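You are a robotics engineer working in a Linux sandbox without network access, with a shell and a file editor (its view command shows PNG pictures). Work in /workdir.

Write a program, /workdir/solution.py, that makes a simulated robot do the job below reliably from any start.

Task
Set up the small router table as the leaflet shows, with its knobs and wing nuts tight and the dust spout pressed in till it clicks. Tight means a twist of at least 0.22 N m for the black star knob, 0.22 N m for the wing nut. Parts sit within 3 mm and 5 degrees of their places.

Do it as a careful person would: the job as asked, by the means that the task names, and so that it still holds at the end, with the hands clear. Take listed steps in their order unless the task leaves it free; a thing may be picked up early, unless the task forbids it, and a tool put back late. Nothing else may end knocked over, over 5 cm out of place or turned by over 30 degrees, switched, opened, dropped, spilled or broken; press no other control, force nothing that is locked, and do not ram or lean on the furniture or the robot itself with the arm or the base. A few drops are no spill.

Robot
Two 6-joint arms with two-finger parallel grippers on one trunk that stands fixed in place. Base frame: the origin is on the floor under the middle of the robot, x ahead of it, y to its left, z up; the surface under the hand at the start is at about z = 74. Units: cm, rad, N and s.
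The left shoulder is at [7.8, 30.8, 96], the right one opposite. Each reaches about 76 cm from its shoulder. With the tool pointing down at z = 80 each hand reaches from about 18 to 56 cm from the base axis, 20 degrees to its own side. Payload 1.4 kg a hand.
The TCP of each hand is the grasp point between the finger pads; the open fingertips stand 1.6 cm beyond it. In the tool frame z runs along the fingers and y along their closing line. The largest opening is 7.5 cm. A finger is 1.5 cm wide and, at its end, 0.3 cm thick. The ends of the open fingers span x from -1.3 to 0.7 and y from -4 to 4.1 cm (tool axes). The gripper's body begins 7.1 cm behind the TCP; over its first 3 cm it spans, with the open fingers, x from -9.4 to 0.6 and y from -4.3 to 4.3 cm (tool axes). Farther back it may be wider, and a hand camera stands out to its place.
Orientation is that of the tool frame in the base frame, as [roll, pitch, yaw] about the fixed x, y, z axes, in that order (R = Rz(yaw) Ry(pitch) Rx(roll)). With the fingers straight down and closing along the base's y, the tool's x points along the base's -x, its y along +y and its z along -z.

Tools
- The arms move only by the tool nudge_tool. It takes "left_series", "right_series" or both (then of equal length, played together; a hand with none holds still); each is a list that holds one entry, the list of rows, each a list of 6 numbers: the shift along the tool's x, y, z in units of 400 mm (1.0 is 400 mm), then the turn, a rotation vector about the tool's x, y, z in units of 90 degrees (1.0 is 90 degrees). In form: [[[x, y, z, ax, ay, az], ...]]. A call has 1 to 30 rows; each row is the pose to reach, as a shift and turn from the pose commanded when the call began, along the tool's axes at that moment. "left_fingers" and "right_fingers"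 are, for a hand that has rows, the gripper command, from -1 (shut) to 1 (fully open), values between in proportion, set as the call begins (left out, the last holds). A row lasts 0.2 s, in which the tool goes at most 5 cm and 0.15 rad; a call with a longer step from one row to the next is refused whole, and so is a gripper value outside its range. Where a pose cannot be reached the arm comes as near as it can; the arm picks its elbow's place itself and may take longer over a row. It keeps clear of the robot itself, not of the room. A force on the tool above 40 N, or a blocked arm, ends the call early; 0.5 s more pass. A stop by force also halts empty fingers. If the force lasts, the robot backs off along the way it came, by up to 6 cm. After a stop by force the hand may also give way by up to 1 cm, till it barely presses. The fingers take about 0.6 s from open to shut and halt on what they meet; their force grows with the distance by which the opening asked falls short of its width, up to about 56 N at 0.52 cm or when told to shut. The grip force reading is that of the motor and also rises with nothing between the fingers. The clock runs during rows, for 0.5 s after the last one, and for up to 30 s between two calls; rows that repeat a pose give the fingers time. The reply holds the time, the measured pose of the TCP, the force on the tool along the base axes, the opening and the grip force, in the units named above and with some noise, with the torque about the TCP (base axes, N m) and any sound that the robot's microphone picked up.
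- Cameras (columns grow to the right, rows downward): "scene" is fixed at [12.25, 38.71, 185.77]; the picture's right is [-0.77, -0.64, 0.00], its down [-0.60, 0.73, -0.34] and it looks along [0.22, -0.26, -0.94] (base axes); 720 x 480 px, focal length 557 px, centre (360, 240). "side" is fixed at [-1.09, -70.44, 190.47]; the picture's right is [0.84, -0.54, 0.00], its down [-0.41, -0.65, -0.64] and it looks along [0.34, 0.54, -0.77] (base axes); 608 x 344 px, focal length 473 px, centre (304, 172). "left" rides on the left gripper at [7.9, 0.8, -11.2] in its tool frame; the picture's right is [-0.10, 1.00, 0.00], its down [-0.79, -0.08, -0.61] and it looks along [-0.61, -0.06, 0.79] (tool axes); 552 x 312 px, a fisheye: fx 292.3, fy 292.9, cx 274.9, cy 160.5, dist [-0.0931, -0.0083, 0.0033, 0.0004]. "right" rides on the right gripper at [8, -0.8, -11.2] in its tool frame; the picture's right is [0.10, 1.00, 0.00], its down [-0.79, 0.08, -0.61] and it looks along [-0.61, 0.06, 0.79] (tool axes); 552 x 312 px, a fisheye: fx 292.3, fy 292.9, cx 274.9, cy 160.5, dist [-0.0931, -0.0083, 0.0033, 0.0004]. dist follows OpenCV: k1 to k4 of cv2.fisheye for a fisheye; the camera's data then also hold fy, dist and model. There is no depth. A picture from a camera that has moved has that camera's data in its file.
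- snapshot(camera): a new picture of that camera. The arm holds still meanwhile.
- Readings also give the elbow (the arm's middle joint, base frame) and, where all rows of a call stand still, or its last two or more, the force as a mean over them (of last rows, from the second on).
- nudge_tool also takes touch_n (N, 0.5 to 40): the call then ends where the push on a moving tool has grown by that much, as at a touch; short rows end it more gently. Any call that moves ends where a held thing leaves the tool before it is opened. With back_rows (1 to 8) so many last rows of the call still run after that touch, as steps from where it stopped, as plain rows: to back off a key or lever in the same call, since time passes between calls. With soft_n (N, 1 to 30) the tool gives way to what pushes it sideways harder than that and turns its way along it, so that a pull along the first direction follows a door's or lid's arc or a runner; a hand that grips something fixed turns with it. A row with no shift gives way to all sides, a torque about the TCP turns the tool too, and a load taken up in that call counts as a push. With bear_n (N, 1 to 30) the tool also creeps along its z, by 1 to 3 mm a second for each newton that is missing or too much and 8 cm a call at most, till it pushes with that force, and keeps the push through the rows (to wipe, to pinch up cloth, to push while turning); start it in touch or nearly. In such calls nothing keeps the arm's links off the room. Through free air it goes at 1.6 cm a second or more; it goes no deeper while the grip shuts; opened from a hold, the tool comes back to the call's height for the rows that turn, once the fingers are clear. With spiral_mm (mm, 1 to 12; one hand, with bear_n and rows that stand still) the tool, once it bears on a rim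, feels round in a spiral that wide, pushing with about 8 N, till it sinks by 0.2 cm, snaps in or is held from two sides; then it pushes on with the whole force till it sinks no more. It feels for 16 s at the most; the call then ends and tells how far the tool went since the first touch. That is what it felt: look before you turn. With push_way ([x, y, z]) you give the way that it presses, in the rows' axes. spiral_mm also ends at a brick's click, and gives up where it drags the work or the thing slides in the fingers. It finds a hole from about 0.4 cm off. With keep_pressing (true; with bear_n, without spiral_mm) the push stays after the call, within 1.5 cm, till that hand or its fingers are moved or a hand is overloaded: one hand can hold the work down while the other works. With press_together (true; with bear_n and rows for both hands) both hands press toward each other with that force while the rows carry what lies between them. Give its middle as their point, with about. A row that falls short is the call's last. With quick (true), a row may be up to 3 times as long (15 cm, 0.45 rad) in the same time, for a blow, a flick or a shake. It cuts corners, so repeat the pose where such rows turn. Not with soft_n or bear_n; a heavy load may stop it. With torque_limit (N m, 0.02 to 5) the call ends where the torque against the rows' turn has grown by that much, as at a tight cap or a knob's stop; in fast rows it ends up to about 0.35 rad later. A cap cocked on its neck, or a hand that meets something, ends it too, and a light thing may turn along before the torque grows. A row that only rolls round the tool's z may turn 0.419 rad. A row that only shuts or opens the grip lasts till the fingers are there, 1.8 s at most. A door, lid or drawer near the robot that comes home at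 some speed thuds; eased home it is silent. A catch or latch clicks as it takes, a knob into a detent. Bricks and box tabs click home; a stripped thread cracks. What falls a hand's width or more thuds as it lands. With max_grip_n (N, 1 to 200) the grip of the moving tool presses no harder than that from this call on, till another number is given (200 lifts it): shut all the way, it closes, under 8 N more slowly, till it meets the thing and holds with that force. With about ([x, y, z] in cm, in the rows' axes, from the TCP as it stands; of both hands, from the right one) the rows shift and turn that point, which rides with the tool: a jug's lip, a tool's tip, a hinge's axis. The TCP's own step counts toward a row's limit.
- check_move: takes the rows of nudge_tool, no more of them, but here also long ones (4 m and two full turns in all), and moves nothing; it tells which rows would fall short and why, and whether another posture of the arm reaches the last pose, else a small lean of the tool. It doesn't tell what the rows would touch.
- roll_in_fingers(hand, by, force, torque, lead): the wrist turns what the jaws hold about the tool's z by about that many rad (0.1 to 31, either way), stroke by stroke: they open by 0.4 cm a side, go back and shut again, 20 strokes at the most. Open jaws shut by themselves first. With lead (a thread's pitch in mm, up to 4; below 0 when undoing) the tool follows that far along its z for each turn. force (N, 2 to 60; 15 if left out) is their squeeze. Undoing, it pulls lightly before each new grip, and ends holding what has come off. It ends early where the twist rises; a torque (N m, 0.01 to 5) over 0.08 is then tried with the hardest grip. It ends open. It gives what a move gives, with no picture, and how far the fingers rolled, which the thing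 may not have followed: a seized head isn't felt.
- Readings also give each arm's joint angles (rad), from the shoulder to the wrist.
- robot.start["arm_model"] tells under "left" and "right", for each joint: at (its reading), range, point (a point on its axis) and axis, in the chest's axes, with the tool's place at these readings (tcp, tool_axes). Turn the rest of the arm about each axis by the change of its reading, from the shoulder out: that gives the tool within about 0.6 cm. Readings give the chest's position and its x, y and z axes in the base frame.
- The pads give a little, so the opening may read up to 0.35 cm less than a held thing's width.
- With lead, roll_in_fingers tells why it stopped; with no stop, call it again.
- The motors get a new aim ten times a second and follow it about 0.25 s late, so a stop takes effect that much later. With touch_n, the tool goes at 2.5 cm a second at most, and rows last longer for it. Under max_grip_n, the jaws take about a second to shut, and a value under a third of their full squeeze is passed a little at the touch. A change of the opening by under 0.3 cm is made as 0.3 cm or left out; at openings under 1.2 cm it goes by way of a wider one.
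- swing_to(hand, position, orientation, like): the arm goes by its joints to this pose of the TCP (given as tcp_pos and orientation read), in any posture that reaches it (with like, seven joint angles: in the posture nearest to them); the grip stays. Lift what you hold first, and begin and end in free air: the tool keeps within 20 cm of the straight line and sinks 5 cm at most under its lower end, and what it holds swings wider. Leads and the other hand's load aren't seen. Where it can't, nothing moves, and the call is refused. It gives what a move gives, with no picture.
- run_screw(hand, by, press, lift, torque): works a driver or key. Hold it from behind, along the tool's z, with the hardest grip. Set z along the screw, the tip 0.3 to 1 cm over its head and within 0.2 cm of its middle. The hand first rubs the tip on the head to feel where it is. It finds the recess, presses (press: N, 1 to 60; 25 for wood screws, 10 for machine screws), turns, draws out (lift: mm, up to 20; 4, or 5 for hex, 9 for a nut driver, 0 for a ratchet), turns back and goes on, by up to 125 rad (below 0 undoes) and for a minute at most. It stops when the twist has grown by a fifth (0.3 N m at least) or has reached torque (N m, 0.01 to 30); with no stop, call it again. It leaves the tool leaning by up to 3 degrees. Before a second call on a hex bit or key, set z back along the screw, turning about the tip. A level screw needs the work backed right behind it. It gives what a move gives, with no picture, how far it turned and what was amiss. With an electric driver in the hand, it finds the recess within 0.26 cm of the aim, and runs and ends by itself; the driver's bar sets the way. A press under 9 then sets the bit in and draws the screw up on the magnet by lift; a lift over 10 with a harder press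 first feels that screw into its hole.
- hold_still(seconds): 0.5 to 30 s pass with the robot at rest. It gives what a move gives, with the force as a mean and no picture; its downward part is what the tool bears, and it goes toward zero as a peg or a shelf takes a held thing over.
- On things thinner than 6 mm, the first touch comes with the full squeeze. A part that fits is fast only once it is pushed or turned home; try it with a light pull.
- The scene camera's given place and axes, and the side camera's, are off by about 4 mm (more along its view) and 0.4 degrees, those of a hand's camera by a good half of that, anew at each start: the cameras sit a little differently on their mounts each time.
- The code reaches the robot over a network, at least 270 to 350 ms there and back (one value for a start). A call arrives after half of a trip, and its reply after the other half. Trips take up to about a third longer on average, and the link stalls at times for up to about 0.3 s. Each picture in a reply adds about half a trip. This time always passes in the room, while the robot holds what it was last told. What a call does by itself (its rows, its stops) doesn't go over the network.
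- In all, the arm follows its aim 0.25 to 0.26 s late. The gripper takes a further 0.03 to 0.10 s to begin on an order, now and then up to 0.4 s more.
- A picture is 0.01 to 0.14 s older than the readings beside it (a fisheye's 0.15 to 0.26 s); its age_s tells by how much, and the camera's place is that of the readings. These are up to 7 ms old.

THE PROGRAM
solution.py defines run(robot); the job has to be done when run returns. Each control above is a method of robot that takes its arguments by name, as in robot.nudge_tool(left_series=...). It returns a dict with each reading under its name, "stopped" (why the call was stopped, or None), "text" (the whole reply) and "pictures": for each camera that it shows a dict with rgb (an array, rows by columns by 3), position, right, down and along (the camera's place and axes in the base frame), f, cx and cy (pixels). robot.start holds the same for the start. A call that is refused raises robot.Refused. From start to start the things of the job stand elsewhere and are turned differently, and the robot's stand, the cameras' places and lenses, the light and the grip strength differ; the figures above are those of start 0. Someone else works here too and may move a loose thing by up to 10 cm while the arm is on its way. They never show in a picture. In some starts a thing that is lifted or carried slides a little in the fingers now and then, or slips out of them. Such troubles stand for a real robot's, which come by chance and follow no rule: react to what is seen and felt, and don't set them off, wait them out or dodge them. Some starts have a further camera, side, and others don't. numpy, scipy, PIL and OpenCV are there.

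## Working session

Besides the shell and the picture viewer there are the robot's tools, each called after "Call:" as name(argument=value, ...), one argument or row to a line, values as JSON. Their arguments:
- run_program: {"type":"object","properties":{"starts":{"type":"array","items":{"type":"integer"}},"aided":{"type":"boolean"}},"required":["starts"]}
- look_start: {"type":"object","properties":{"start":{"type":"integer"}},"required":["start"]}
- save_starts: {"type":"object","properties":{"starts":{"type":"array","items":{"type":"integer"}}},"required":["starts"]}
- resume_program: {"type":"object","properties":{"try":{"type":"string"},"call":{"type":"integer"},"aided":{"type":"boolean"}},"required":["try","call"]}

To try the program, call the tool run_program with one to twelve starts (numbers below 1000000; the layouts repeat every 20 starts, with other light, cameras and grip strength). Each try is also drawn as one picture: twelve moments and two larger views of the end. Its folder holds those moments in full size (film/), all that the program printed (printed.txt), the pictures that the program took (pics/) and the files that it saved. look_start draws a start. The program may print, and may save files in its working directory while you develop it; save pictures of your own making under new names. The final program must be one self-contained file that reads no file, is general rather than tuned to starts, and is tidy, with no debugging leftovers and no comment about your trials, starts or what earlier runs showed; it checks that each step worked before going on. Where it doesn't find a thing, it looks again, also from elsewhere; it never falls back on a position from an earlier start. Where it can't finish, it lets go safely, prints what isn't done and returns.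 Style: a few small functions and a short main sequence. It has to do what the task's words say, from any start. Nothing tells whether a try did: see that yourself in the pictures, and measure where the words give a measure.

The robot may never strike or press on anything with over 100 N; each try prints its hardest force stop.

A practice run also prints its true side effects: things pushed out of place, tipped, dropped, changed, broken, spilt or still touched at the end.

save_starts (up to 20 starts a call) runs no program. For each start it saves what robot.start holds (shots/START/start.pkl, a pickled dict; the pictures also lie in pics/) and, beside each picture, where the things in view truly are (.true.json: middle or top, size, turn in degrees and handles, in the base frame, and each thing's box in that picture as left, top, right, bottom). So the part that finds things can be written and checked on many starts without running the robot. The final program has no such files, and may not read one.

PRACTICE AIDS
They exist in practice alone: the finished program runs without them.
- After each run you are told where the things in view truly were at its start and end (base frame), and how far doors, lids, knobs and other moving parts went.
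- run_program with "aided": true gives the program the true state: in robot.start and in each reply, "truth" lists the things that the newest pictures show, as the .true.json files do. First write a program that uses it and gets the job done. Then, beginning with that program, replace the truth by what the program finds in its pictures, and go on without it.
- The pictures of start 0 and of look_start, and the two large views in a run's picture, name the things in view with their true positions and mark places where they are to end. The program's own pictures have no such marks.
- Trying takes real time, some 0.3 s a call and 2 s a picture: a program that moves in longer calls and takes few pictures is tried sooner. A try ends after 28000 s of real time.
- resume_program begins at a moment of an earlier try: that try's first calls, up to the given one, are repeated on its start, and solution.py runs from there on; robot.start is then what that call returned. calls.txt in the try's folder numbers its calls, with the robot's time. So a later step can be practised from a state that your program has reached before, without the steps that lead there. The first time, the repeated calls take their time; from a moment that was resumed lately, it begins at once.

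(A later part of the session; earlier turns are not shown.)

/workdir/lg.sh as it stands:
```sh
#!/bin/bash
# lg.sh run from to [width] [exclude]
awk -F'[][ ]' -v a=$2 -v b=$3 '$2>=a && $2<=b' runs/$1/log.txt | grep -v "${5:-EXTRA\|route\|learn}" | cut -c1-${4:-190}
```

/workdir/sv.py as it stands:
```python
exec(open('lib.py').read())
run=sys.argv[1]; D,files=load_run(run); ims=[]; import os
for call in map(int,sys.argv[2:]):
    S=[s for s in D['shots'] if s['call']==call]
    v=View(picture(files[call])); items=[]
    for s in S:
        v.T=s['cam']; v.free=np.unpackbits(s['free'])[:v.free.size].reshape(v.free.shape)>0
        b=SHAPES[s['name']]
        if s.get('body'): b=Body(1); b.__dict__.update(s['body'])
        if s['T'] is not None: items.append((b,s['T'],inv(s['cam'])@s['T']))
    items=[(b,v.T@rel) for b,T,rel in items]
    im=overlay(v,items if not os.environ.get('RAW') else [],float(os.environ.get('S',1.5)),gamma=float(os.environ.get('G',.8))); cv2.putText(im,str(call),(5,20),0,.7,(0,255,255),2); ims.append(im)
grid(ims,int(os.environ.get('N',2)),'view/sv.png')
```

View /workdir/view/sv.png

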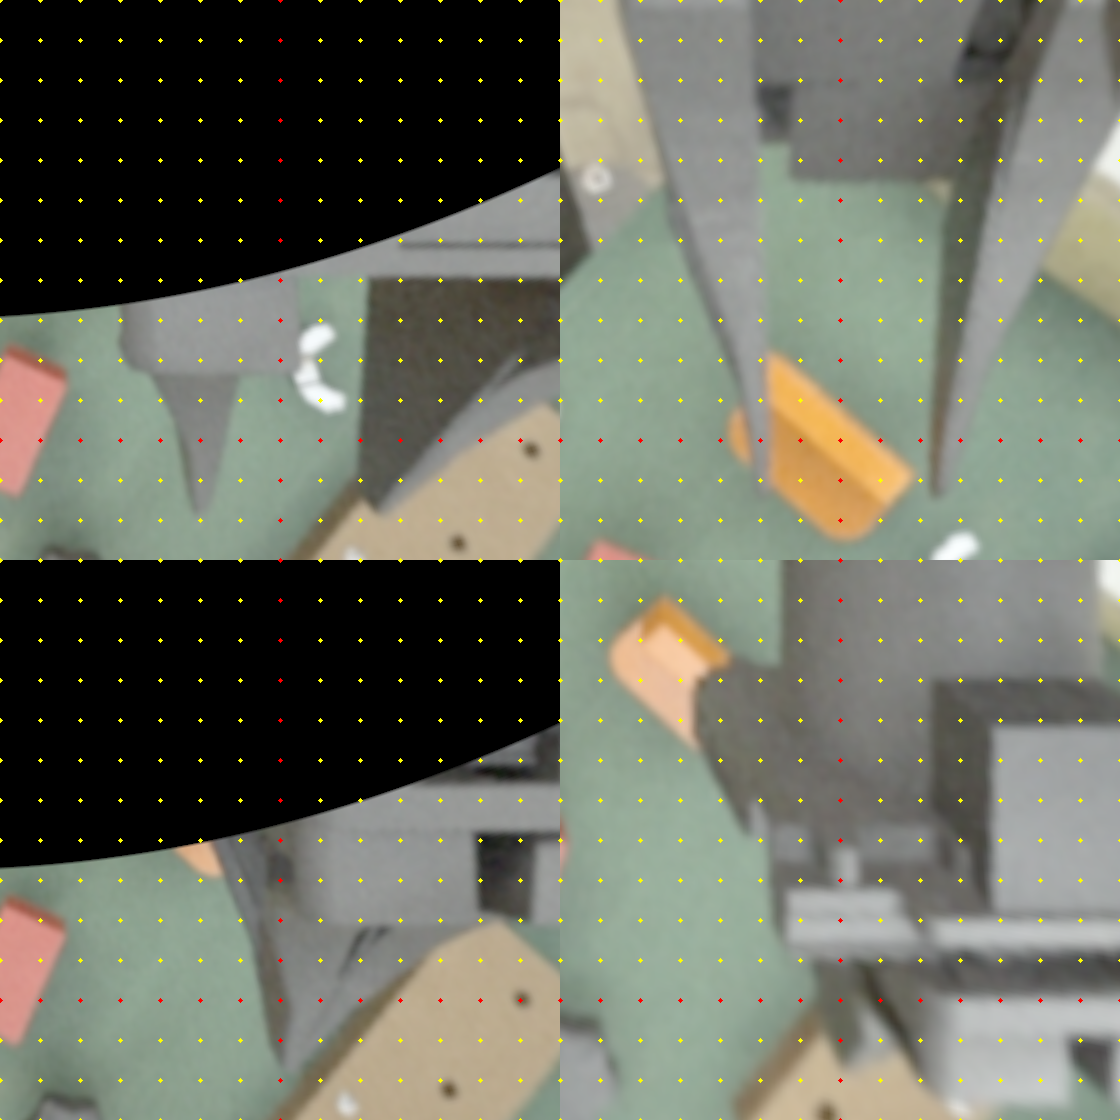

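```bash
cd /workdir; ./lg.sh 028_start13 755 915 190 'EXTRA\|route\|learn\|follow\|noted [^n]\|table seen\|screw'
```

```text
[756 2054] part nut share 0.3 moved [-0.    0.49  0.07  0.02  0.05 -1.65] truth [ 5.68 -1.21 -1.51] tilt 114.0/90 yaw -138.2/-132.0
[758 2058] pressed [-0.59  0.41 -0.03  0.28  4.6  -2.16] F [-3.7, -0.2, 4.5] M [-0.02, 0.07, 0.0] w 0.0 lag [  0.  51.  12. -15.   8. -14.]
[760 2064] examine nut [ 51.91 -13.31  74.55]
[763 2075]    noted nut [ 58.07 -10.69  74.62] 0.58 [0.79 0.62] [ 2.58 -1.77 -0.81] tilt 89.9/90 yaw -141.2/-133.0
[763 2075] plan nut [ 58.07 -10.69] 292 cost 11.0 right first 3.4 to [41.5  -3.92] 1.8 lean 41.0 41.0
[766 2088] part nut share 0.54 moved [ -0.6    0.42  -0.32   6.93 -10.91   1.78] truth [ 1.74 -1.55 -1.44] tilt 91.6/90 yaw -139.2/-133.0
[768 2092] part nut share 0.61 moved [-1.06 -2.96 -1.07  5.36 -1.52  4.93] truth [ 0.07 -5.11 -2.08] tilt 88.7/90 yaw -135.0/-133.0
[770 2096] grip nut 0.9 F [-6.4, -0.5, 8.2] M [-0.8, 0.72, -0.32] w 0.9 lag [ -4.  45. -22. -48. -23. -23.]
[772 2100] TROUBLE the fingers missed the nut
[781 2118]    noted nut [ 58.1  -10.12  74.52] 0.53 [0.56 0.95] [ 1.89 -0.13 -1.91] tilt 114.0/90 yaw -140.0/-135.0
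[782 2118] examine nut [ 58.1  -10.12  74.52]
[785 2143]    noted nut [58.41 -9.99 74.64] 0.58 [0.8  0.61] [ 5.01  1.23 -0.6 ] tilt 90.0/90 yaw -136.0/-135.0
[785 2143] plan nut NONE [58.41 -9.99 74.64] take [inf inf] goal 0.05512572656625487 310
[785 2143] plan nut NONE [58.41 -9.99 74.64] take [inf inf] goal 0.05512572656625487 324
[785 2143] plan nut NONE [58.41 -9.99 74.64] take [inf inf] goal 0.05512572656625487 335
[785 2143] drag nut right [-6.47 -2.68  0.  ] cost 0.6 roll lean side [-1.5   0.27  0.  ] [ 0.44  1.23  0.77  0.95  0.02 -1.42]
[788 2165] part nut share 0.55 moved [ 0.43  1.1   0.19  0.01 -0.04  1.45] truth [ 5.24  2.13 -0.41] tilt 90.0/90 yaw -134.5/-135.0
[790 2169] pressed [ 1.27  2.12  1.42  9.32 -4.68 -0.91] F [-0.3, 0.1, 5.6] M [-0.08, -0.02, -0.02] w 0.0 lag [ -6.  56.  29.  -6. -27.  -1.]
[792 2175] examine nut [ 51.96 -12.58  74.66]
[795 2186]    noted nut [ 58.18 -10.64  74.51] 0.56 [0.78 0.61] [ 4.72 -3.32 -1.97] tilt 114.1/90 yaw -151.4/-138.0
[795 2186] plan nut NONE [ 58.18 -10.64  74.51] take [inf inf] goal 0.05512572656625487 310
[795 2186] plan nut NONE [ 58.18 -10.64  74.51] take [inf inf] goal 0.05512572656625487 324
[795 2186] plan nut NONE [ 58.18 -10.64  74.51] take [inf inf] goal 0.05512572656625487 335
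[795 2186] drag nut right [-6.47 -2.68  0.  ] cost 0.3 roll lean side [-1.2   0.36  0.  ] [ 0.43  1.14  0.95  0.77  0.02 -1.13]
[798 2207] part nut share 0.41 moved [-1.27  1.79 -0.87  0.47  0.28  3.2 ] truth [ 2.94 -1.78 -2.74] tilt 113.5/90 yaw -148.2/-138.0
[800 2211] pressed [ 0.3   0.12  0.86 -0.4   4.11 -1.2 ] F [-2.0, 1.0, 6.5] M [0.01, 0.08, 0.04] w 0.0 lag [ -5.  47.  42. -22.   5.  18.]
[802 2218] examine nut [ 51.54 -13.17  74.43]
[805 2228]    noted nut [ 58.09 -10.7   74.51] 0.54 [0.78 0.56] [ 3.88 -3.86 -1.95] tilt 114.0/90 yaw -151.3/-139.0
[805 2228] plan nut NONE [ 58.09 -10.7   74.51] take [inf inf] goal 0.05512572656625487 310
[805 2228] plan nut NONE [ 58.09 -10.7   74.51] take [inf inf] goal 0.05512572656625487 324
[805 2228] plan nut NONE [ 58.09 -10.7   74.51] take [inf inf] goal 0.05512572656625487 335
[805 2228] drag nut right [-6.47 -2.68  0.  ] cost 0.3 roll lean side [-0.9   0.36  0.25] [ 0.4   1.15  0.92  0.79 -0.07 -1.09]
[808 2248] part nut share 0.31 moved [-0.94  1.12 -0.03 -0.01  0.06 -0.36] truth [ 2.99 -2.7  -1.97] tilt 114.0/90 yaw -151.6/-139.0
[810 2253] pressed [-3.2  -0.89 -1.41 -5.46 14.42 -0.47] F [-1.3, 0.2, 6.0] M [-0.07, 0.03, -0.01] w 0.0 lag [ -6.  48.  30. -24. -26. -14.]
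[812 2260] examine nut [ 51.54 -13.26  74.51]
[815 2270]    noted nut [ 58.11 -10.74  74.51] 0.57 [0.78 0.6 ] [ 4.07 -4.26 -1.95] tilt 114.0/90 yaw -151.7/-139.0
[815 2270] plan nut NONE [ 58.11 -10.74  74.51] take [inf inf] goal 0.05512572656625487 310
[815 2270] plan nut NONE [ 58.11 -10.74  74.51] take [inf inf] goal 0.05512572656625487 324
[815 2270] plan nut NONE [ 58.11 -10.74  74.51] take [inf inf] goal 0.05512572656625487 335
[815 2270] drag nut right [-6.47 -2.68  0.  ] cost 0.3 roll lean side [-0.9   0.36  0.25] [ 0.4   1.15  0.92  0.79 -0.07 -1.09]
[818 2290] part nut share 0.29 moved [-0.4   1.41  0.26  0.04  0.03 -0.38] truth [ 3.72 -2.81 -1.68] tilt 114.0/90 yaw -152.1/-139.0
[820 2294] pressed [-2.57 -1.52 -1.68 -5.62 16.26 -5.71] F [-6.1, -1.7, 4.8] M [-0.05, 0.02, 0.02] w 0.0 lag [  1.  44.   3. -30.  -7.  13.]
[822 2300] examine nut [ 51.65 -13.42  74.51]
[825 2311]    noted nut [ 58.16 -10.72  74.47] 0.58 [0.8  0.61] [ 4.52 -4.11 -2.39] tilt 113.8/90 yaw -151.2/-140.0
[825 2311] plan nut NONE [ 58.16 -10.72  74.47] take [inf inf] goal 0.05512572656625487 310
[825 2311] plan nut NONE [ 58.16 -10.72  74.47] take [inf inf] goal 0.05512572656625487 324
[825 2311] plan nut NONE [ 58.16 -10.72  74.47] take [inf inf] goal 0.05512572656625487 335
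[825 2311] drag nut right [-6.47 -2.68  0.  ] cost 0.3 roll lean side [-1.2   0.36  0.  ] [ 0.43  1.14  0.96  0.76  0.02 -1.13]
[828 2330] part nut share 0.32 moved [-0.84  1.96  0.27  0.03 -0.02 -0.24] truth [ 3.72 -2.14 -2.12] tilt 113.8/90 yaw -151.4/-140.0
[830 2334] pressed [-3.99 -2.18 -1.17 -5.55 16.63 -0.15] F [-1.1, 1.0, 6.6] M [-0.05, 0.03, -0.01] w 0.0 lag [ -5.  53.  18. -22. -29. -12.]
[832 2340] examine nut [ 51.61 -13.2   74.5 ]
[835 2350]    noted nut [ 58.21 -10.29  74.64] 0.63 [0.81 0.68] [ 2.99 -0.76 -0.64] tilt 90.0/90 yaw -139.4/-140.0
[835 2350] plan nut NONE [ 58.21 -10.29  74.64] take [inf inf] goal 0.05512572656625487 310
[835 2350] plan nut NONE [ 58.21 -10.29  74.64] take [inf inf] goal 0.05512572656625487 324
[835 2350] plan nut NONE [ 58.21 -10.29  74.64] take [inf inf] goal 0.05512572656625487 335
[835 2350] drag nut right [-6.47 -2.68  0.  ] cost 0.4 roll lean side [-1.2   0.27  0.25] [ 0.42  1.23  0.77  0.96 -0.05 -1.39]
[838 2370] part nut share 0.63 moved [2.79 2.27 0.48 0.09 0.03 0.18] truth [ 5.75  1.48 -0.14] tilt 90.0/90 yaw -139.2/-140.0
[840 2374] pressed [-4.51 -2.52  0.94 -5.42 14.09 -1.99] F [-4.2, -1.7, 6.2] M [0.02, 0.02, 0.06] w 0.0 lag [  1.  64.   2. -20.   7.  17.]
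[842 2381] examine nut [ 52.01 -12.74  74.68]
[845 2392]    noted nut [ 58.31 -10.64  74.53] 0.56 [0.78 0.59] [ 5.03 -3.25 -1.81] tilt 114.0/90 yaw -147.8/-141.0
[845 2392] plan nut NONE [ 58.31 -10.64  74.53] take [inf inf] goal 0.05512572656625487 310
[845 2392] plan nut NONE [ 58.31 -10.64  74.53] take [inf inf] goal 0.05512572656625487 324
[845 2392] plan nut NONE [ 58.31 -10.64  74.53] take [inf inf] goal 0.05512572656625487 335
[845 2392] drag nut right [-6.47 -2.68  0.  ] cost 0.4 roll lean side [-1.2   0.27  0.25] [ 0.41  1.22  0.78  0.95 -0.05 -1.38]
[848 2412] part nut share 0.39 moved [-0.14  2.28  0.42  1.67  2.51  3.91] truth [ 4.13 -1.24 -0.89] tilt 111.2/90 yaw -143.8/-141.0
[850 2417] pressed [-2.64 -0.68 -0.84 -6.19 10.35 -5.85] F [-1.1, -1.2, 4.7] M [0.01, 0.04, 0.04] w 0.0 lag [  5.  49.  27. -24.   4.  12.]
[852 2423] examine nut [ 51.76 -13.12  74.61]
[855 2434]    noted nut [ 58.18 -10.24  74.62] 0.59 [0.8  0.62] [ 2.73 -1.25 -0.83] tilt 90.0/90 yaw -140.6/-138.0
[855 2434] plan nut NONE [ 58.18 -10.24  74.62] take [inf inf] goal 0.05512572656625487 310
[855 2434] plan nut NONE [ 58.18 -10.24  74.62] take [inf inf] goal 0.05512572656625487 324
[855 2434] plan nut NONE [ 58.18 -10.24  74.62] take [inf inf] goal 0.05512572656625487 335
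[855 2434] drag nut right [-6.47 -2.68  0.  ] cost 0.4 roll lean side [-1.2   0.27  0.25] [ 0.42  1.23  0.77  0.96 -0.05 -1.39]
[858 2455] part nut share 0.61 moved [ 2.53  3.03  1.54 -0.52 -0.44  3.24] truth [4.79 1.37 0.59] tilt 90.7/90 yaw -137.3/-138.0
[860 2459] pressed [-3.86 -1.93  0.35 -5.11 12.72  0.62] F [-3.2, -0.3, 6.4] M [0.01, 0.05, -0.02] w 0.0 lag [  1.  62.   7. -19.   8.   3.]
[862 2466] examine nut [ 51.92 -12.65  74.75]
[865 2476]    noted nut [ 58.15 -10.61  74.51] 0.55 [0.77 0.59] [ 4.43 -3.97 -1.96] tilt 114.0/90 yaw -151.5/-139.0
[865 2476] plan nut NONE [ 58.15 -10.61  74.51] take [inf inf] goal 0.05512572656625487 310
[865 2476] plan nut NONE [ 58.15 -10.61  74.51] take [inf inf] goal 0.05512572656625487 324
[865 2476] plan nut NONE [ 58.15 -10.61  74.51] take [inf inf] goal 0.05512572656625487 335
[865 2476] drag nut right [-6.47 -2.68  0.  ] cost 0.3 roll lean side [-1.2   0.36  0.  ] [ 0.43  1.14  0.95  0.76  0.02 -1.13]
[868 2498] part nut share 0.3 moved [-1.2   0.75  0.16  0.04 -0.03 -2.3 ] truth [ 3.6  -3.04 -1.79] tilt 114.0/90 yaw -153.8/-139.0
[870 2502] pressed [ 0.07  1.68 -0.45  2.68  4.41  2.89] F [0.6, 0.5, 4.8] M [-0.05, 0.05, 0.01] w 0.0 lag [ -0.  42.  40. -19. -27.   3.]
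[872 2509] examine nut [ 51.6  -13.19  74.53]
[875 2519]    noted nut [57.85 -9.93 74.53] 0.72 [0.83 0.82] [ 2.43 -1.21 -0.75] tilt 114.1/114 yaw -138.3/-136.0
[875 2519] plan nut NONE [57.85 -9.93 74.53] take [inf inf] goal 0.05512572656625487 310
[875 2519] plan nut NONE [57.85 -9.93 74.53] take [inf inf] goal 0.05512572656625487 324
[875 2519] plan nut NONE [57.85 -9.93 74.53] take [inf inf] goal 0.05512572656625487 335
[875 2519] drag nut right [-6.47 -2.68  0.  ] cost 0.3 roll lean side [-0.9   0.36  0.25] [ 0.41  1.16  0.9   0.8  -0.07 -1.09]
[878 2540] part nut share 0.53 moved [ 1.25  1.75  0.28  0.08 -0.04 -1.  ] truth [ 3.82  0.66 -0.46] tilt 114.0/114 yaw -139.3/-136.0
[880 2544] pressed [ 1.29 -1.48 -0.01  1.86 -2.08 -2.19] F [1.0, -0.3, 4.7] M [-0.04, 0.01, 0.01] w 0.0 lag [ -3.  47.  29. -10. -25.   3.]
[882 2550] examine nut [ 51.52 -12.42  74.56]
[885 2561]    noted nut [ 58.21 -10.42  74.53] 0.6 [0.8  0.63] [ 5.01 -2.08 -1.71] tilt 114.0/90 yaw -139.7/-136.0
[885 2561] plan nut NONE [ 58.21 -10.42  74.53] take [inf inf] goal 0.05512572656625487 310
[885 2561] plan nut NONE [ 58.21 -10.42  74.53] take [inf inf] goal 0.05512572656625487 324
[885 2561] plan nut NONE [ 58.21 -10.42  74.53] take [inf inf] goal 0.05512572656625487 335
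[885 2561] drag nut right [-6.47 -2.68  0.  ] cost 0.4 roll lean side [-1.2   0.27  0.25] [ 0.42  1.22  0.77  0.96 -0.05 -1.38]
[888 2581] part nut share 0.28 moved [-0.56  1.33 -0.04  0.03  0.04 -1.56] truth [ 4.67 -0.58 -1.75] tilt 113.9/90 yaw -141.2/-136.0
[890 2586] pressed [-2.52  0.16 -0.25 -2.54  7.62  1.52] F [-0.7, 1.1, 6.0] M [-0.01, 0.03, -0.06] w 0.0 lag [ -1.  52.  21. -20.  -8. -13.]
[892 2592] examine nut [ 51.74 -13.1   74.53]
[895 2603]    noted nut [ 58.12 -10.4   74.65] 0.61 [0.79 0.67] [ 4.11 -1.91 -0.57] tilt 112.7/90 yaw -139.6/-137.0
[895 2603] plan nut NONE [ 58.12 -10.4   74.65] take [inf inf] goal 0.05512572656625487 310
[895 2603] plan nut NONE [ 58.12 -10.4   74.65] take [inf inf] goal 0.05512572656625487 324
[895 2603] plan nut NONE [ 58.12 -10.4   74.65] take [inf inf] goal 0.05512572656625487 335
[895 2603] drag nut right [-6.47 -2.68  0.  ] cost 0.3 roll lean side [-1.2   0.36  0.  ] [ 0.43  1.15  0.93  0.78  0.02 -1.13]
[898 2624] part nut share 0.35 moved [ 0.57  0.39 -0.02  0.02  0.02  0.38] truth [ 4.63 -1.56 -0.59] tilt 112.7/90 yaw -139.2/-137.0
[900 2628] pressed [ 0.44  1.   -0.89  4.14 -0.9  -0.01] F [-1.9, -1.2, 4.2] M [-0.01, 0.05, 0.05] w 0.0 lag [ 0. 46. 29. -7.  7. 18.]
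[902 2635] examine nut [ 51.7  -13.05  74.64]
[905 2645]    noted nut [ 58.06 -10.45  74.74] 0.64 [0.77 0.75] [ 3.48 -1.38  0.34] tilt 112.4/90 yaw -140.8/-137.0
[905 2645] TROUBLE the nut did not get where it should
[914 2664]    noted nut [ 57.84 -10.29  74.62] 0.58 [0.64 0.86] [ 1.32  0.26 -0.82] tilt 90.0/90 yaw -141.6/-137.0
[915 2664] examine nut [ 57.84 -10.29  74.62]
```

```bash
cd /workdir; ./lg.sh 028_start17 40 125 200 'EXTRA\|route\|learn\|noted [^f]\|table seen\|screw'
```

```text
[40 156] part fence share 0.9 moved [ 0.36  0.19  0.31  0.03 -0.19 -0.08] truth [-2.14  4.7   0.46] tilt 0.2/0 yaw -1.5/-2.0
[41 158]    follow left 2 miss [ 0.16 -1.63 -0.48  0.16  8.28  1.33]
[42 158] part fence share 0.9 moved [-0.41  1.81  0.12 -0.02  0.11  0.36] truth [-2.54  6.51  0.49] tilt 0.3/0 yaw -1.1/-2.0
[43 160]    follow left 5 miss [ 0.45 -0.77  2.22  0.35 -4.38  3.14]
[44 162] grip fence 5.99 F [1.4, -0.5, 6.0] M [0.14, 0.65, 0.11] w 5.99 lag [  8.  32.  13. -22.  17.  18.]
[45 164]    follow left 4 miss [-0.99 -0.01 -2.81  1.41  0.84  0.43]
[46 164] held fence share 0.81 moved [ 0.39  0.01  0.01 -0.19  0.05  0.17] truth [-2.15  4.34  1.37] tilt 0.3/0 yaw -1.2/-1.0 w 5.99
[48 174]    follow left 27 miss [ 0.41 -0.62 -1.51 -5.49  0.64 -2.33]
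[49 174] held fence share 0.92 moved [ 0.01 -0.03 -0.05 -0.01 -0.04 -0.01] truth [-1.95  3.89  0.37] tilt 0.3/0 yaw -88.8/-89.0 w 5.99
[50 176]    follow left 4 miss [-2.24  0.86 -3.55  0.06 15.46  0.68]
[51 178]    follow left 3 miss [-0.71 -0.23  2.56  0.24  1.02 -0.06]
[53 181]    follow left 6 miss [ 0.79  0.52  1.62  0.01 -7.48  2.76]
[53 181] plan fence [54.17 19.04] 8 cost 2.4 left first 0.1 to goal 0.9 lean 26.0 26.0
[54 187]    follow left 21 miss [ 0.86  0.17  2.29 -1.18 -9.38  1.76]
[55 187] part fence share 0.84 moved [-0.85  0.31 -0.55  0.18  0.14 -0.09] truth [-2.06  4.65 -0.55] tilt 0.2/0 yaw -88.7/-89.0
[56 189]    follow left 2 miss [  2.59  -0.78   3.57  -3.07 -11.65   1.63]
[57 189] part fence share 0.84 moved [ 0.08  1.53 -0.    0.01  0.04  0.22] truth [-1.97  6.17 -0.53] tilt 0.3/0 yaw -88.5/-89.0
[58 191]    follow left 5 miss [ 1.29 -0.34  2.54  2.33 -6.6  -2.14]
[59 193] grip fence 5.99 F [-5.4, 1.0, -1.0] M [0.0, -0.11, 0.07] w 5.99 lag [  9.  27. -22. -24.  22.  15.]
[60 194]    follow left 4 miss [-3.45  0.75 -5.12  1.84 13.67 -2.07]
[61 194] held fence share 0.79 moved [-0.43  0.05 -0.18  0.14 -0.09 -0.25] truth [-0.68  4.75  0.53] tilt 0.9/1 yaw -88.5/-89.0 w 5.99
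[61 194] STATE held
[62 201]    follow left 16 miss [-3.3   0.76 -8.18  3.57 18.92  0.97]
[63 203]    follow left 2 miss [-1.51  1.11 -3.67  1.61 13.19  3.53]
[64 203] table left share 0.77 sd [0.43 0.22 0.31 1.99 9.07 6.95]
[64 203] held fence share 0.8 moved [ 0.23  0.1  -0.74 -0.06  0.05  0.01] truth [-1.19  5.16  0.27] tilt 0.8/1 yaw -88.4/-89.0 w 5.99
[65 205]    follow left 2 miss [ 0.87 -1.37  3.78 -6.8  -5.11 -1.32]
[66 205] table left share 0.94 sd [ 0.36  0.23  0.32  2.    8.78 12.45]
[66 205] held fence share 0.83 moved [-0.03  0.02 -0.02  0.1  -0.07  0.02] truth [-0.73  4.94  0.75] tilt 0.6/0 yaw -88.2/-88.0 w 5.99
[67 207]    follow left 2 miss [-1.81  1.3  -4.95  3.78 10.14 -1.72]
[68 208]    follow left 2 miss [-0.11  0.57 -0.58 -1.01  4.17 -1.62]
[69 210]    follow left 5 miss [ 0.11  0.33  3.04 -1.58  0.99 -0.86]
[70 210] peck fence 0 [ 0.08  0.27 24.03 -1.58  0.99 -0.86] F [5.9, -1.8, -3.3] M [0.0, 0.11, -0.08] w 5.99 lag [ -7. -59.  18. -59. -24. -15.] TRUE [ 1.51  1.08 24.  ] tilt 0 yaw 0.0 [10. 17. 16. 28.
[71 212]    follow left 2 miss [-1.75  0.76  0.22 -0.18  1.09  2.44]
[72 214]    follow left 6 miss [ 1.29  0.58  7.33  1.3  -9.36  0.66]
[73 214] peck fence 1 [ 1.58  0.62 28.41  1.3  -9.36  0.66] F [-0.5, 0.6, 1.9] M [-0.04, 0.06, 0.06] w 5.99 lag [  0.  20.  20. -59.   1.  15.] TRUE [ 6.51  0.08 27.  ] tilt 1 yaw 0.0 [10. 20. 16. 30.
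[74 216]    follow left 2 miss [ 1.89 -0.62 -0.56 -1.05 -7.97 -0.46]
[75 218]    follow left 5 miss [ 1.29  0.06  5.69 -0.32 -7.47  1.36]
[76 218] peck fence 2 [ 1.53  0.06 26.77 -0.32 -7.47  1.36] F [5.1, -2.4, 3.7] M [0.41, 0.01, 0.13] w 5.99 lag [  1. -18.  20. -57.  18.   1.] TRUE [ 4.51  0.08 27.  ] tilt 0 yaw 1.0 [10. 20. 16. 33. 
[77 220]    follow left 2 miss [-3.07  1.09  1.2   3.95 13.01  1.73]
[78 222]    follow left 6 miss [-0.77  0.61  2.48  2.63  4.1  -2.52]
[79 222] peck fence 3 [-0.9   0.67 23.44  2.63  4.1  -2.52] F [2.6, -1.2, -2.3] M [-0.01, 0.09, 0.08] w 5.99 lag [  0. -22.  17. -62.  -2.  13.] TRUE [ 1.51  0.08 23.  ] tilt 0 yaw 0.0 [10. 20. 16. 30
[80 226]    follow left 9 miss [-0.61  0.53  6.73 -7.99  6.54  0.28]
[80 226] press 0 [-0.82  0.27  6.16 -7.99  6.54  0.28] F [2.7, -0.6, 6.8] M [-0.04, 0.39, -0.13] w 5.99 lag [ -2.  16.  29. -77. -10. -13.]
[81 227]    follow left 4 miss [-1.19 -0.38  5.53 -5.34  7.94 -0.55]
[81 227] press 4 [-1.45 -0.56  4.95 -5.34  7.94 -0.55] F [1.3, 0.9, 10.6] M [-0.46, 0.21, -0.03] w 5.99 lag [ -7.  41.  44. -50. -26.   3.]
[82 229]    follow left 3 miss [-1.48 -0.11  5.64 -4.79  0.86 -2.17]
[82 229] press 8 [-1.51 -0.29  5.13 -4.79  0.86 -2.17] F [3.4, -0.9, 9.3] M [-0.14, 0.3, 0.21] w 5.99 lag [ -7.  40.  38.  -7. -21.  17.]
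[82 229] TROUBLE the fence does not go home
[84 232]    follow left 4 miss [-0.36  1.49 -0.2   0.39  3.11  4.47]
[84 232] pull 0.7795589971899943 F [-0.7, 1.4, -5.4] M [-0.03, -0.1, -0.04] w 5.99 lag [ -1. -59. -33.   8.  -1.   3.]
[85 234]    follow left 6 miss [-2.68  1.25 -4.5   3.87 11.74  0.03]
[90 248]    follow left 32 miss [ -0.45  -0.27  -4.35 -12.2    2.55  -2.73]
[91 248]    noted featherboard [68.93 55.26 74.6 ] 0.75 [0.88 0.79] [-2.7   5.55 -0.02] tilt 0.3/0 yaw 150.5/151.0
[92 248]    noted fence [93.83 73.99 76.36] 0.27 [0.65 0.17] [ 834.29  168.85 -226.36] tilt 0.2/22 yaw 90.1/-14.0
[92 248] plan fence NONE [93.83 73.99 76.36] take [inf inf] goal 2.8620912784606487 8
[92 248] haul [-3.5  -7.68  1.4 ] [-9.19  7.71  0.  ] cost 34.9 far [0. 3. 0. 3. 0. 0. 0. 0. 0. 0. 0. 0.] yaw -5.0 edge -2.2 ['washer']
[92 248] examine washer [39.56 10.79 74.4 ]
[94 287]    follow left 42 miss [ -1.96  -2.98  -2.1  -22.64   9.57  -0.5 ]
[95 287] plan fence NONE [93.83 73.99 76.36] take [inf inf] goal 2.8620912999064 8
[95 287] haul [-3.5  -7.68  1.4 ] [-9.19  7.71  0.  ] cost 29.9 far [0. 3. 0. 3. 0. 0. 0. 0. 0. 0. 0. 0.] yaw -5.0 edge -2.2 []
[97 305]    follow left 37 miss [-1.08  0.32  0.2   0.74  3.06 -3.63]
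[98 305] table left share 0.86 sd [0.28 0.39 0.56 3.76 4.09 3.66]
[99 308]    follow left 8 miss [ 1.91 -0.06 -0.3  -0.21 -2.7  -2.72]
[100 310] stud 0.53
[101 315]    follow left 20 miss [ -0.44  -5.87  -1.22 -21.88  -5.54  -6.97]
[101 315] hauled [ -0.44  -5.87  -1.22 -21.88  -5.54  -6.97] F [9.3, -8.1, -1.7] M [-0.06, 0.25, 0.0] w 0.51 lag [  30.  -19.   32.  123. -108.   38.]
[102 316]    follow left 1 miss [ 1.67 -2.57 -0.39 -7.99 -8.59  0.82]
[104 320]    follow left 6 miss [ 0.11  0.17  1.5  -1.04 -2.54 -0.1 ]
[105 326]    follow left 17 miss [-0.85  1.05  0.67  0.08  5.33  4.44]
[106 326] table left share 0.92 sd [0.33 0.25 0.47 3.23 4.5  2.56]
[106 326] plan fence NONE [93.83 73.99 76.36] take [inf inf] goal 0.6005308434040807 12
[106 326] haul [-3.5  -7.68  1.4 ] [0. 4. 0.] cost 19.2 far [0. 1. 0. 1. 0. 0. 0. 0. 0. 0. 0. 0.] yaw -5.0 edge -2.2 []
[107 334]    follow left 18 miss [ 0.97  0.07 -1.09 -0.56 -2.83 -3.14]
[108 334] table left share 0.89 sd [0.28 0.4  0.56 3.66 3.73 3.54]
[109 337]    follow left 7 miss [ 1.01 -0.03 -0.96 -3.14 -7.19 -0.27]
[110 338] stud 0.53
[111 341]    follow left 8 miss [  0.3   -3.56  -0.69 -13.48  -4.93  -1.4 ]
[111 341] hauled [  0.3   -3.56  -0.69 -13.48  -4.93  -1.4 ] F [3.1, -7.8, 0.8] M [-0.14, 0.1, 0.01] w 0.53 lag [  39.  -27.   10.  -18. -153.   16.]
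[112 342]    follow left 1 miss [-0.45 -2.27 -0.53 -6.93  0.46 -4.16]
[114 346]    follow left 5 miss [-0.11 -0.99  1.02 -0.11 -0.28 -1.15]
[115 352]    follow left 16 miss [-0.22  0.95 -0.23  1.62  2.12  1.42]
[116 352] table left share 0.95 sd [0.31 0.26 0.45 3.12 4.01 2.38]
[116 352] plan fence NONE [93.83 73.99 76.36] take [inf inf] goal 0.5200078282727223 14
[116 352] examine fence [93.83 73.99 76.36]
[117 358]    follow left 24 miss [ 0.75  0.06  2.05  7.33 -3.42 -0.68]
[118 358]    noted fence [91.88 66.19 76.95] 0.27 [0.38 0.59] [812.78 140.94 745.49] tilt 3.1/0 yaw -84.8/-32.0
[118 358] plan fence NONE [91.88 66.19 76.95] take [inf inf] goal 0.5200078282727223 14
[118 358] plan fence NONE [91.88 66.19 76.95] take [inf inf] goal 0.5200078282727223 14
[118 358] plan fence NONE [91.88 66.19 76.95] take [inf inf] goal 0.5200078282727223 20
[118 358] plan fence NONE [91.88 66.19 76.95] take [inf inf] goal 0.5200078282727223 20
[118 358] TROUBLE the fence is out of reach
[124 375]    follow left 31 miss [-0.25  0.46 -0.43 -0.32  0.54  0.44]
[125 375]    noted featherboard [68.93 55.25 74.6 ] 0.76 [0.88 0.8 ] [-2.74  5.54 -0.02] tilt 0.3/0 yaw 150.6/151.0
```

```bash
cd /workdir; cat dry.py ed.py e4.py order.py main_s.py; ./lg.sh 028_start17 82 90 200 'EXTRA'; ./lg.sh 028_start19 130 215 200 'EXTRA\|route\|learn\|follow\|noted [^w]\|table seen\|screw' | head -70
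```

```text
exec(open('lib.py').read())
import types,time,traceback,os
VERB=os.environ.get('V')
def log(*a):
    if VERB and (a[0] in('plan','drag','haul') or VERB=='2'): print('  ',*a)
    if a[0]=='plan': EV.append(a[1][:4]+('!' if isinstance(a[2],str) else a[6][0]+f'{a[5]:.0f}'))
    if a[0]=='drag': EV.append('DRAG')
    if a[0]=='haul': EV.append(f'HAUL{a[2][:2].round()}y{a[8]:.0f}e{a[10]:.0f}{a[11] or ""}')
rd=off=tru=shot=freeze=lambda *a:None
def follow(s,path,push=0,opening=None):
    if np.isinf(strain(np.array(path))).any(): EV.append('LIMIT')
    s.q=s.aim=np.array(path[-1]); s.width=opening or s.width; s.reply={'left_moment':[0,0,1],'heard':'snap'}; return np.zeros(6)
Arm.follow=follow; Arm.look=lambda s:None; Arm.settle=lambda s:None
def grip(s,o): s.width=o or W[0]
Arm.grip=grip; W=[0]
_pick=pick
def pick(shop,arm,part,G,width): W[0]=width; _pick(shop,arm,part,G,width)
sight_part=sight_held=lambda *a:None
sight_table=lambda shop,*a:shop.table.T
def examine(shop,part):
    p=part.middle(); arm=shop.nearest(p); travel(shop,arm,viewpoint(shop,arm,p+1.2*(at(part.T,part.body.edges[::7,:3])-p),16+norm(np.ptp(part.body.edges[:,:3],axis=0))/3),7.5); e=arm.camera()[:3,3]-p; VIEWS.append(f'{np.degrees(np.arccos(unit(e)[2])):.0f}/{norm(e):.0f}'); return part
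thread_takes=lambda *a:True
check=lambda *a:None; snap_in=lambda *a:None
CACHE=pickle.load(open('dry.pkl','rb')) if os.path.exists('dry.pkl') else {}
for st in map(int,sys.argv[1:]):
    S=pickle.load(open(f'shots/{st}/start.pkl','rb')); tr=all_truth(st); EV=[]; VIEWS=[]; t0=time.time()
    shop=Shop(types.SimpleNamespace(start=S))
    if st not in CACHE:
        v=View(S['pictures']['scene']); b=bench_outline(v); L=find(v,['leaflet'],b)[0]; v.blank(L.body,L.T); R=find(v,['rack'],b)
        CACHE[st]=b,L.T,R[0].T if R else None; pickle.dump(CACHE,open('dry.pkl','wb'))
    shop.bench,L,R=CACHE[st]
    shop.things+=[Thing(k,true_pose(k,t)) for k,ts in tr.items() for t in ts if k in HEIGHT or k=='table']+[Thing('leaflet',L)]+([Thing('rack',R)] if R is not None else [])
    shop.table=shop.named('table')[0]
    shop.things.append(Thing('stores',shift(0,5+max(at(t.T,t.body.edges[:,:3])[:,1].max() for t in shop.loose()),BENCH)))
    if os.environ.get('CACHE'): continue
    try:
        while shop.steps: fit(shop); shop.steps.pop(0)
    except Trouble as e: EV.append(f'TROUBLE {e}')
    print(st,*EV,*(VIEWS if VERB else []),f'{time.time()-t0:.0f}s',flush=True)
def sub(f,*pairs):
    p=f'/workdir/src/{f}.py'; s=open(p).read()
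    for a,b in zip(pairs[::2],pairs[1::2]):
        assert s.count(a)==1,(f,s.count(a),a)
        s=s.replace(a,b)
    open(p,'w').write(s)
def cut(f,a,b,new):
    p=f'/workdir/src/{f}.py'; s=open(p).read(); i=s.index(a); j=s.index(b,i+1) if b else len(s)
    open(p,'w').write(s[:i]+new+s[j:])
CENTRES={0:(46.2,12.2),1:(40.1,22.8),2:(35.3,16.8),3:(48.6,16.2),4:(51.5,16.6),5:(46.9,14.6),6:(50.3,14.7),7:(49.9,24.1),8:(46.4,17.2),9:(45.7,23.7),10:(49.6,27.5),11:(44.8,32.2),12:(42.3,28.5),13:(55,26.7),14:(48.9,28.2),15:(44.7,17.5),16:(45.5,22.3),17:(54.5,14.5),18:(39,23.4),19:(49.7,26)}
def work(robot):
    c=DEV.truth['table'][0]['centre'][:2]; st=min(CENTRES,key=lambda k:norm(np.subtract(CENTRES[k],c)))
    old=list(STEPS); new=[]
    for n in ORDER[st].split():
        k=[s[0] for s in old].index(n); new.append(old.pop(k))
    STEPS[:]=new+old; shop=Shop(robot)
    try:
        persist(shop,get_ready)
        for _ in new:
            freeze(shop, len(STEPS) - len(shop.steps)); persist(shop, fit); shop.steps.pop(0)
    except Trouble as trouble: log('GAVE UP',trouble)
    for arm in shop.arms: park(shop,arm)
    robot.snapshot(camera='scene')
ORDER={3:'fence spout guard',18:'fence spout guard',0:'riser featherboard nut',7:'block riser featherboard nut',4:'fence guard block',1:'riser featherboard nut block',8:'riser featherboard block',10:'fence spout'}
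DEV.limit=1000
CENTRES={0:(46.2,12.2),1:(40.1,22.8),2:(35.3,16.8),3:(48.6,16.2),4:(51.5,16.6),5:(46.9,14.6),6:(50.3,14.7),7:(49.9,24.1),8:(46.4,17.2),9:(45.7,23.7),10:(49.6,27.5),11:(44.8,32.2),12:(42.3,28.5),13:(55,26.7),14:(48.9,28.2),15:(44.7,17.5),16:(45.5,22.3),17:(54.5,14.5),18:(39,23.4),19:(49.7,26)}
def work(robot):
    c=DEV.truth['table'][0]['centre'][:2]; st=min(CENTRES,key=lambda k:norm(np.subtract(CENTRES[k],c)))
    old=list(STEPS); new=[]
    for n in ORDER[st].split():
        k=[s[0] for s in old].index(n); new.append(old.pop(k))
    STEPS[:]=new+old; shop=Shop(robot)
    try:
        persist(shop,get_ready)
        for _ in new:
            freeze(shop, len(STEPS) - len(shop.steps)); persist(shop, fit); shop.steps.pop(0)
    except Trouble as trouble: log('GAVE UP',trouble)
    for arm in shop.arms: park(shop,arm)
    robot.snapshot(camera='scene')
def work(robot):
    if BLOB is None: return final_run(robot)
    shop,extra=resume(robot)
    try:
        while shop.steps:
            freeze(shop, len(STEPS) - len(shop.steps))
            persist(shop, fit)
            shop.steps.pop(0)
    except Trouble as trouble: log('GAVE UP',trouble)
    for arm in shop.arms: park(shop,arm)
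DEV.limit=650; DEV.troubles=3
[82 229]    follow left 3 miss [-1.48 -0.11  5.64 -4.79  0.86 -2.17]
[82 229] press 8 [-1.51 -0.29  5.13 -4.79  0.86 -2.17] F [3.4, -0.9, 9.3] M [-0.14, 0.3, 0.21] w 5.99 lag [ -7.  40.  38.  -7. -21.  17.]
[82 229] TROUBLE the fence does not go home
[84 232]    follow left 4 miss [-0.36  1.49 -0.2   0.39  3.11  4.47]
[84 232] pull 0.7795589971899943 F [-0.7, 1.4, -5.4] M [-0.03, -0.1, -0.04] w 5.99 lag [ -1. -59. -33.   8.  -1.   3.]
[85 234]    follow left 6 miss [-2.68  1.25 -4.5   3.87 11.74  0.03]
[85 234] route left [52.54 53.03 80.43] len 84.0 gap [ 2.04 -0.28] 0.3
[88 238] route left [ 10.65  56.95 101.99] len 90.0 gap [4. 4.] 4.0
[90 248]    follow left 32 miss [ -0.45  -0.27  -4.35 -12.2    2.55  -2.73]
[131 400] held washer share 0.82 moved [-0.57 -0.09 -0.22 -0.04 -0.38  0.02] truth [  4.   -11.7    2.39] tilt 2.7/1 yaw 9.9/42.0 w 2.18
[131 400] STATE held
[135 411] table left share 0.82 sd [0.55 0.31 0.5  4.54 2.85 4.45]
[135 411] held washer share 0.82 moved [-0.01  0.38 -0.    0.01  0.22 -0.  ] truth [ 1.65 -9.27 -0.52] tilt 0.6/3 yaw 50.7/83.0 w 2.18
[137 413] table left share 0.79 sd [0.55 0.3  0.49 4.55 2.82 4.44]
[137 413] held washer share 0.84 moved [ 0.03 -0.05  0.   -0.   -0.09  0.  ] truth [ 2.42 -9.11 -0.91] tilt 0.2/2 yaw 50.9/83.0 w 2.18
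[141 418] peck washer 0 [ 0.3  -0.1   7.71  0.29  2.16  0.19] F [0.3, -0.4, 1.6] M [0.04, 0.06, 0.04] w 2.18 lag [  9.  20.  18. -25.   1.  13.] TRUE [-0.41  0.83  8.  ] tilt 2 yaw 33.0 [11. 19. 16. 2
[142 421] press 0 [ 0.93 -0.27  0.33  0.52  0.94  0.56] F [-0.3, -0.3, 2.5] M [0.0, 0.05, 0.04] w 2.18 lag [  1.  22.  24. -32.   2.   1.]
[146 426] table left share 0.85 sd [0.61 0.32 0.55 4.88 2.93 5.13]
[146 426] check washer 0.84 [ 0.38 -0.05  0.41 -0.22 -0.02 -0.07] TRUE [ 0.59  0.83 -0.  ] tilt 0 yaw 33.0
[147 426] DONE washer TRUE [ 0.59  0.83 -0.  ] tilt 0 yaw 33.0
[147 426] STATE 2
[147 426] examine washer [ 74.03 -10.65  74.39]
[152 446]    noted washer [ 73.82 -10.48  74.39] 0.86 [0.9  0.94] [ 0.23 -6.77 -0.09] tilt 0.0/0 yaw 10.0/7.0
[152 446] plan washer NONE [ 73.82 -10.48  74.39] take [inf inf] goal 0.7320192326432071 16
[152 446] plan washer NONE [ 73.82 -10.48  74.39] take [inf inf] goal 0.7320192326432071 16
[152 446] plan washer NONE [ 73.82 -10.48  74.39] take [inf inf] goal 0.7320192326432071 16
[152 446] plan washer NONE [ 73.82 -10.48  74.39] take [inf inf] goal 0.7320192326432071 16
[152 446] drag washer right [-4.95 -4.95  0.  ] cost 0.8 roll lean side [1.2  0.81 0.  ] [ 0.23  1.38  0.71  0.18 -0.03  1.18]
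[154 457] part washer share 0.0 moved [ 0.23  0.5   0.03 -0.01  0.   -0.  ] truth [-46.53 -83.28  -0.06] tilt 0.0/0 yaw 10.0/17.0
[156 462] pressed [-6.23 -1.76 -7.29 -5.98 28.13  0.26] F [-11.0, -3.6, 6.0] M [-0.01, -0.01, -0.02] w 0.0 lag [  7.  62. -27.  16.   8.  -8.]
[158 468] examine washer [ 68.87 -15.43  74.39]
[161 479] TROUBLE the washer is lost from sight
[168 497]    noted washer [64.99 83.52 74.4 ] 0.36 [0.53 0.53] [157.93 686.2  -93.96] tilt 0.1/0 yaw 9.9/84.0
[170 497]    noted washer [64.99 83.52 74.4 ] 0.36 [0.53 0.53] [157.91 686.16 -93.96] tilt 0.1/0 yaw 9.9/84.0
[171 497] sweep [ 38.  -22.5  75. ] ['washer']
[173 580] sweep [ 51.  -22.5  75. ] ['washer']
[175 586] sweep [ 64.  -22.5  75. ] ['washer']
[177 599] sweep [ 77.  -22.5  75. ] ['washer']
[179 604] sweep [38.  -9.5 75. ] ['washer']
[181 613] sweep [51.  -9.5 75. ] ['washer']
[183 625] sweep [64.  -9.5 75. ] ['washer']
[185 636] sweep [77.  -9.5 75. ] ['washer']
[187 644] sweep [38.   3.5 75. ] ['washer']
[192 669] sweep [51.   3.5 75. ] ['washer']
[194 679] sweep [64.   3.5 75. ] ['washer']
[196 684] sweep [77.   3.5 75. ] ['washer']
[199 695] sweep [38.  16.5 75. ] ['washer']
[201 730] sweep [51.  16.5 75. ] ['washer']
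[203 738] sweep [64.  16.5 75. ] ['washer']
[205 742] sweep [77.  16.5 75. ] ['washer']
[208 754] sweep [38.  29.5 75. ] ['washer']
[210 762] sweep [51.  29.5 75. ] ['washer']
[212 770] sweep [64.  29.5 75. ] ['washer']
[214 774] sweep [77.  29.5 75. ] ['washer']
```

```bash
cd /workdir; RAW=1 S=1 python3 sv.py 028_start19 168 170 177 185; tail -3 runs/028_start19/log.txt | cut -c1-200; for s in 0 2 3 5 6 7 8 10 11 13 17 19; do grep -H "not where it was\|share 0.0\|left the tool" runs/028_start$s/log.txt | cut -c6-150; done
```

```text
[463 1897] sweep [51.  55.5 75. ] ['washer']
[463 1897] HALT troubles
[463 1897] END real 5870 cpu 3571
028_start0/log.txt:[41 171] TROUBLE the fence is not where it was
028_start3/log.txt:[184 477] TROUBLE the knob is not where it was
028_start3/log.txt:[204 562] TROUBLE the knob is not where it was
028_start3/log.txt:[528 1474] part featherboard share 0.07 moved [-0.36  0.69 -0.12  0.02 -0.01 -0.39] truth [47.88 96.6   0.28] tilt 0.5/0 yaw -
028_start3/log.txt:[555 1561] TROUBLE the featherboard is not where it was
028_start6/log.txt:[262 780] part knob share 0.07 moved [-0.07  0.23 -0.05  0.02  0.01 -0.3 ] truth [ 4.93 -5.51  0.96] tilt 3.3/0 yaw 44.4/164.0
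028_start6/log.txt:[262 780] TROUBLE the knob is not where it was
028_start7/log.txt:[644 1836] EXTRA {'stopped': 'stopped in row 5 (left hand): the held thing left the tool; the commanded pose is now the measur
028_start7/log.txt:[644 1836] STOP {'stopped': 'stopped in row 5 (left hand): the held thing left the tool; the commanded pose is now the measure
028_start8/log.txt:[173 610] TROUBLE the washer is not where it was
028_start19/log.txt:[154 457] part washer share 0.0 moved [ 0.23  0.5   0.03 -0.01  0.   -0.  ] truth [-46.53 -83.28  -0.06] tilt 0.0/0 yaw 10.0/
```

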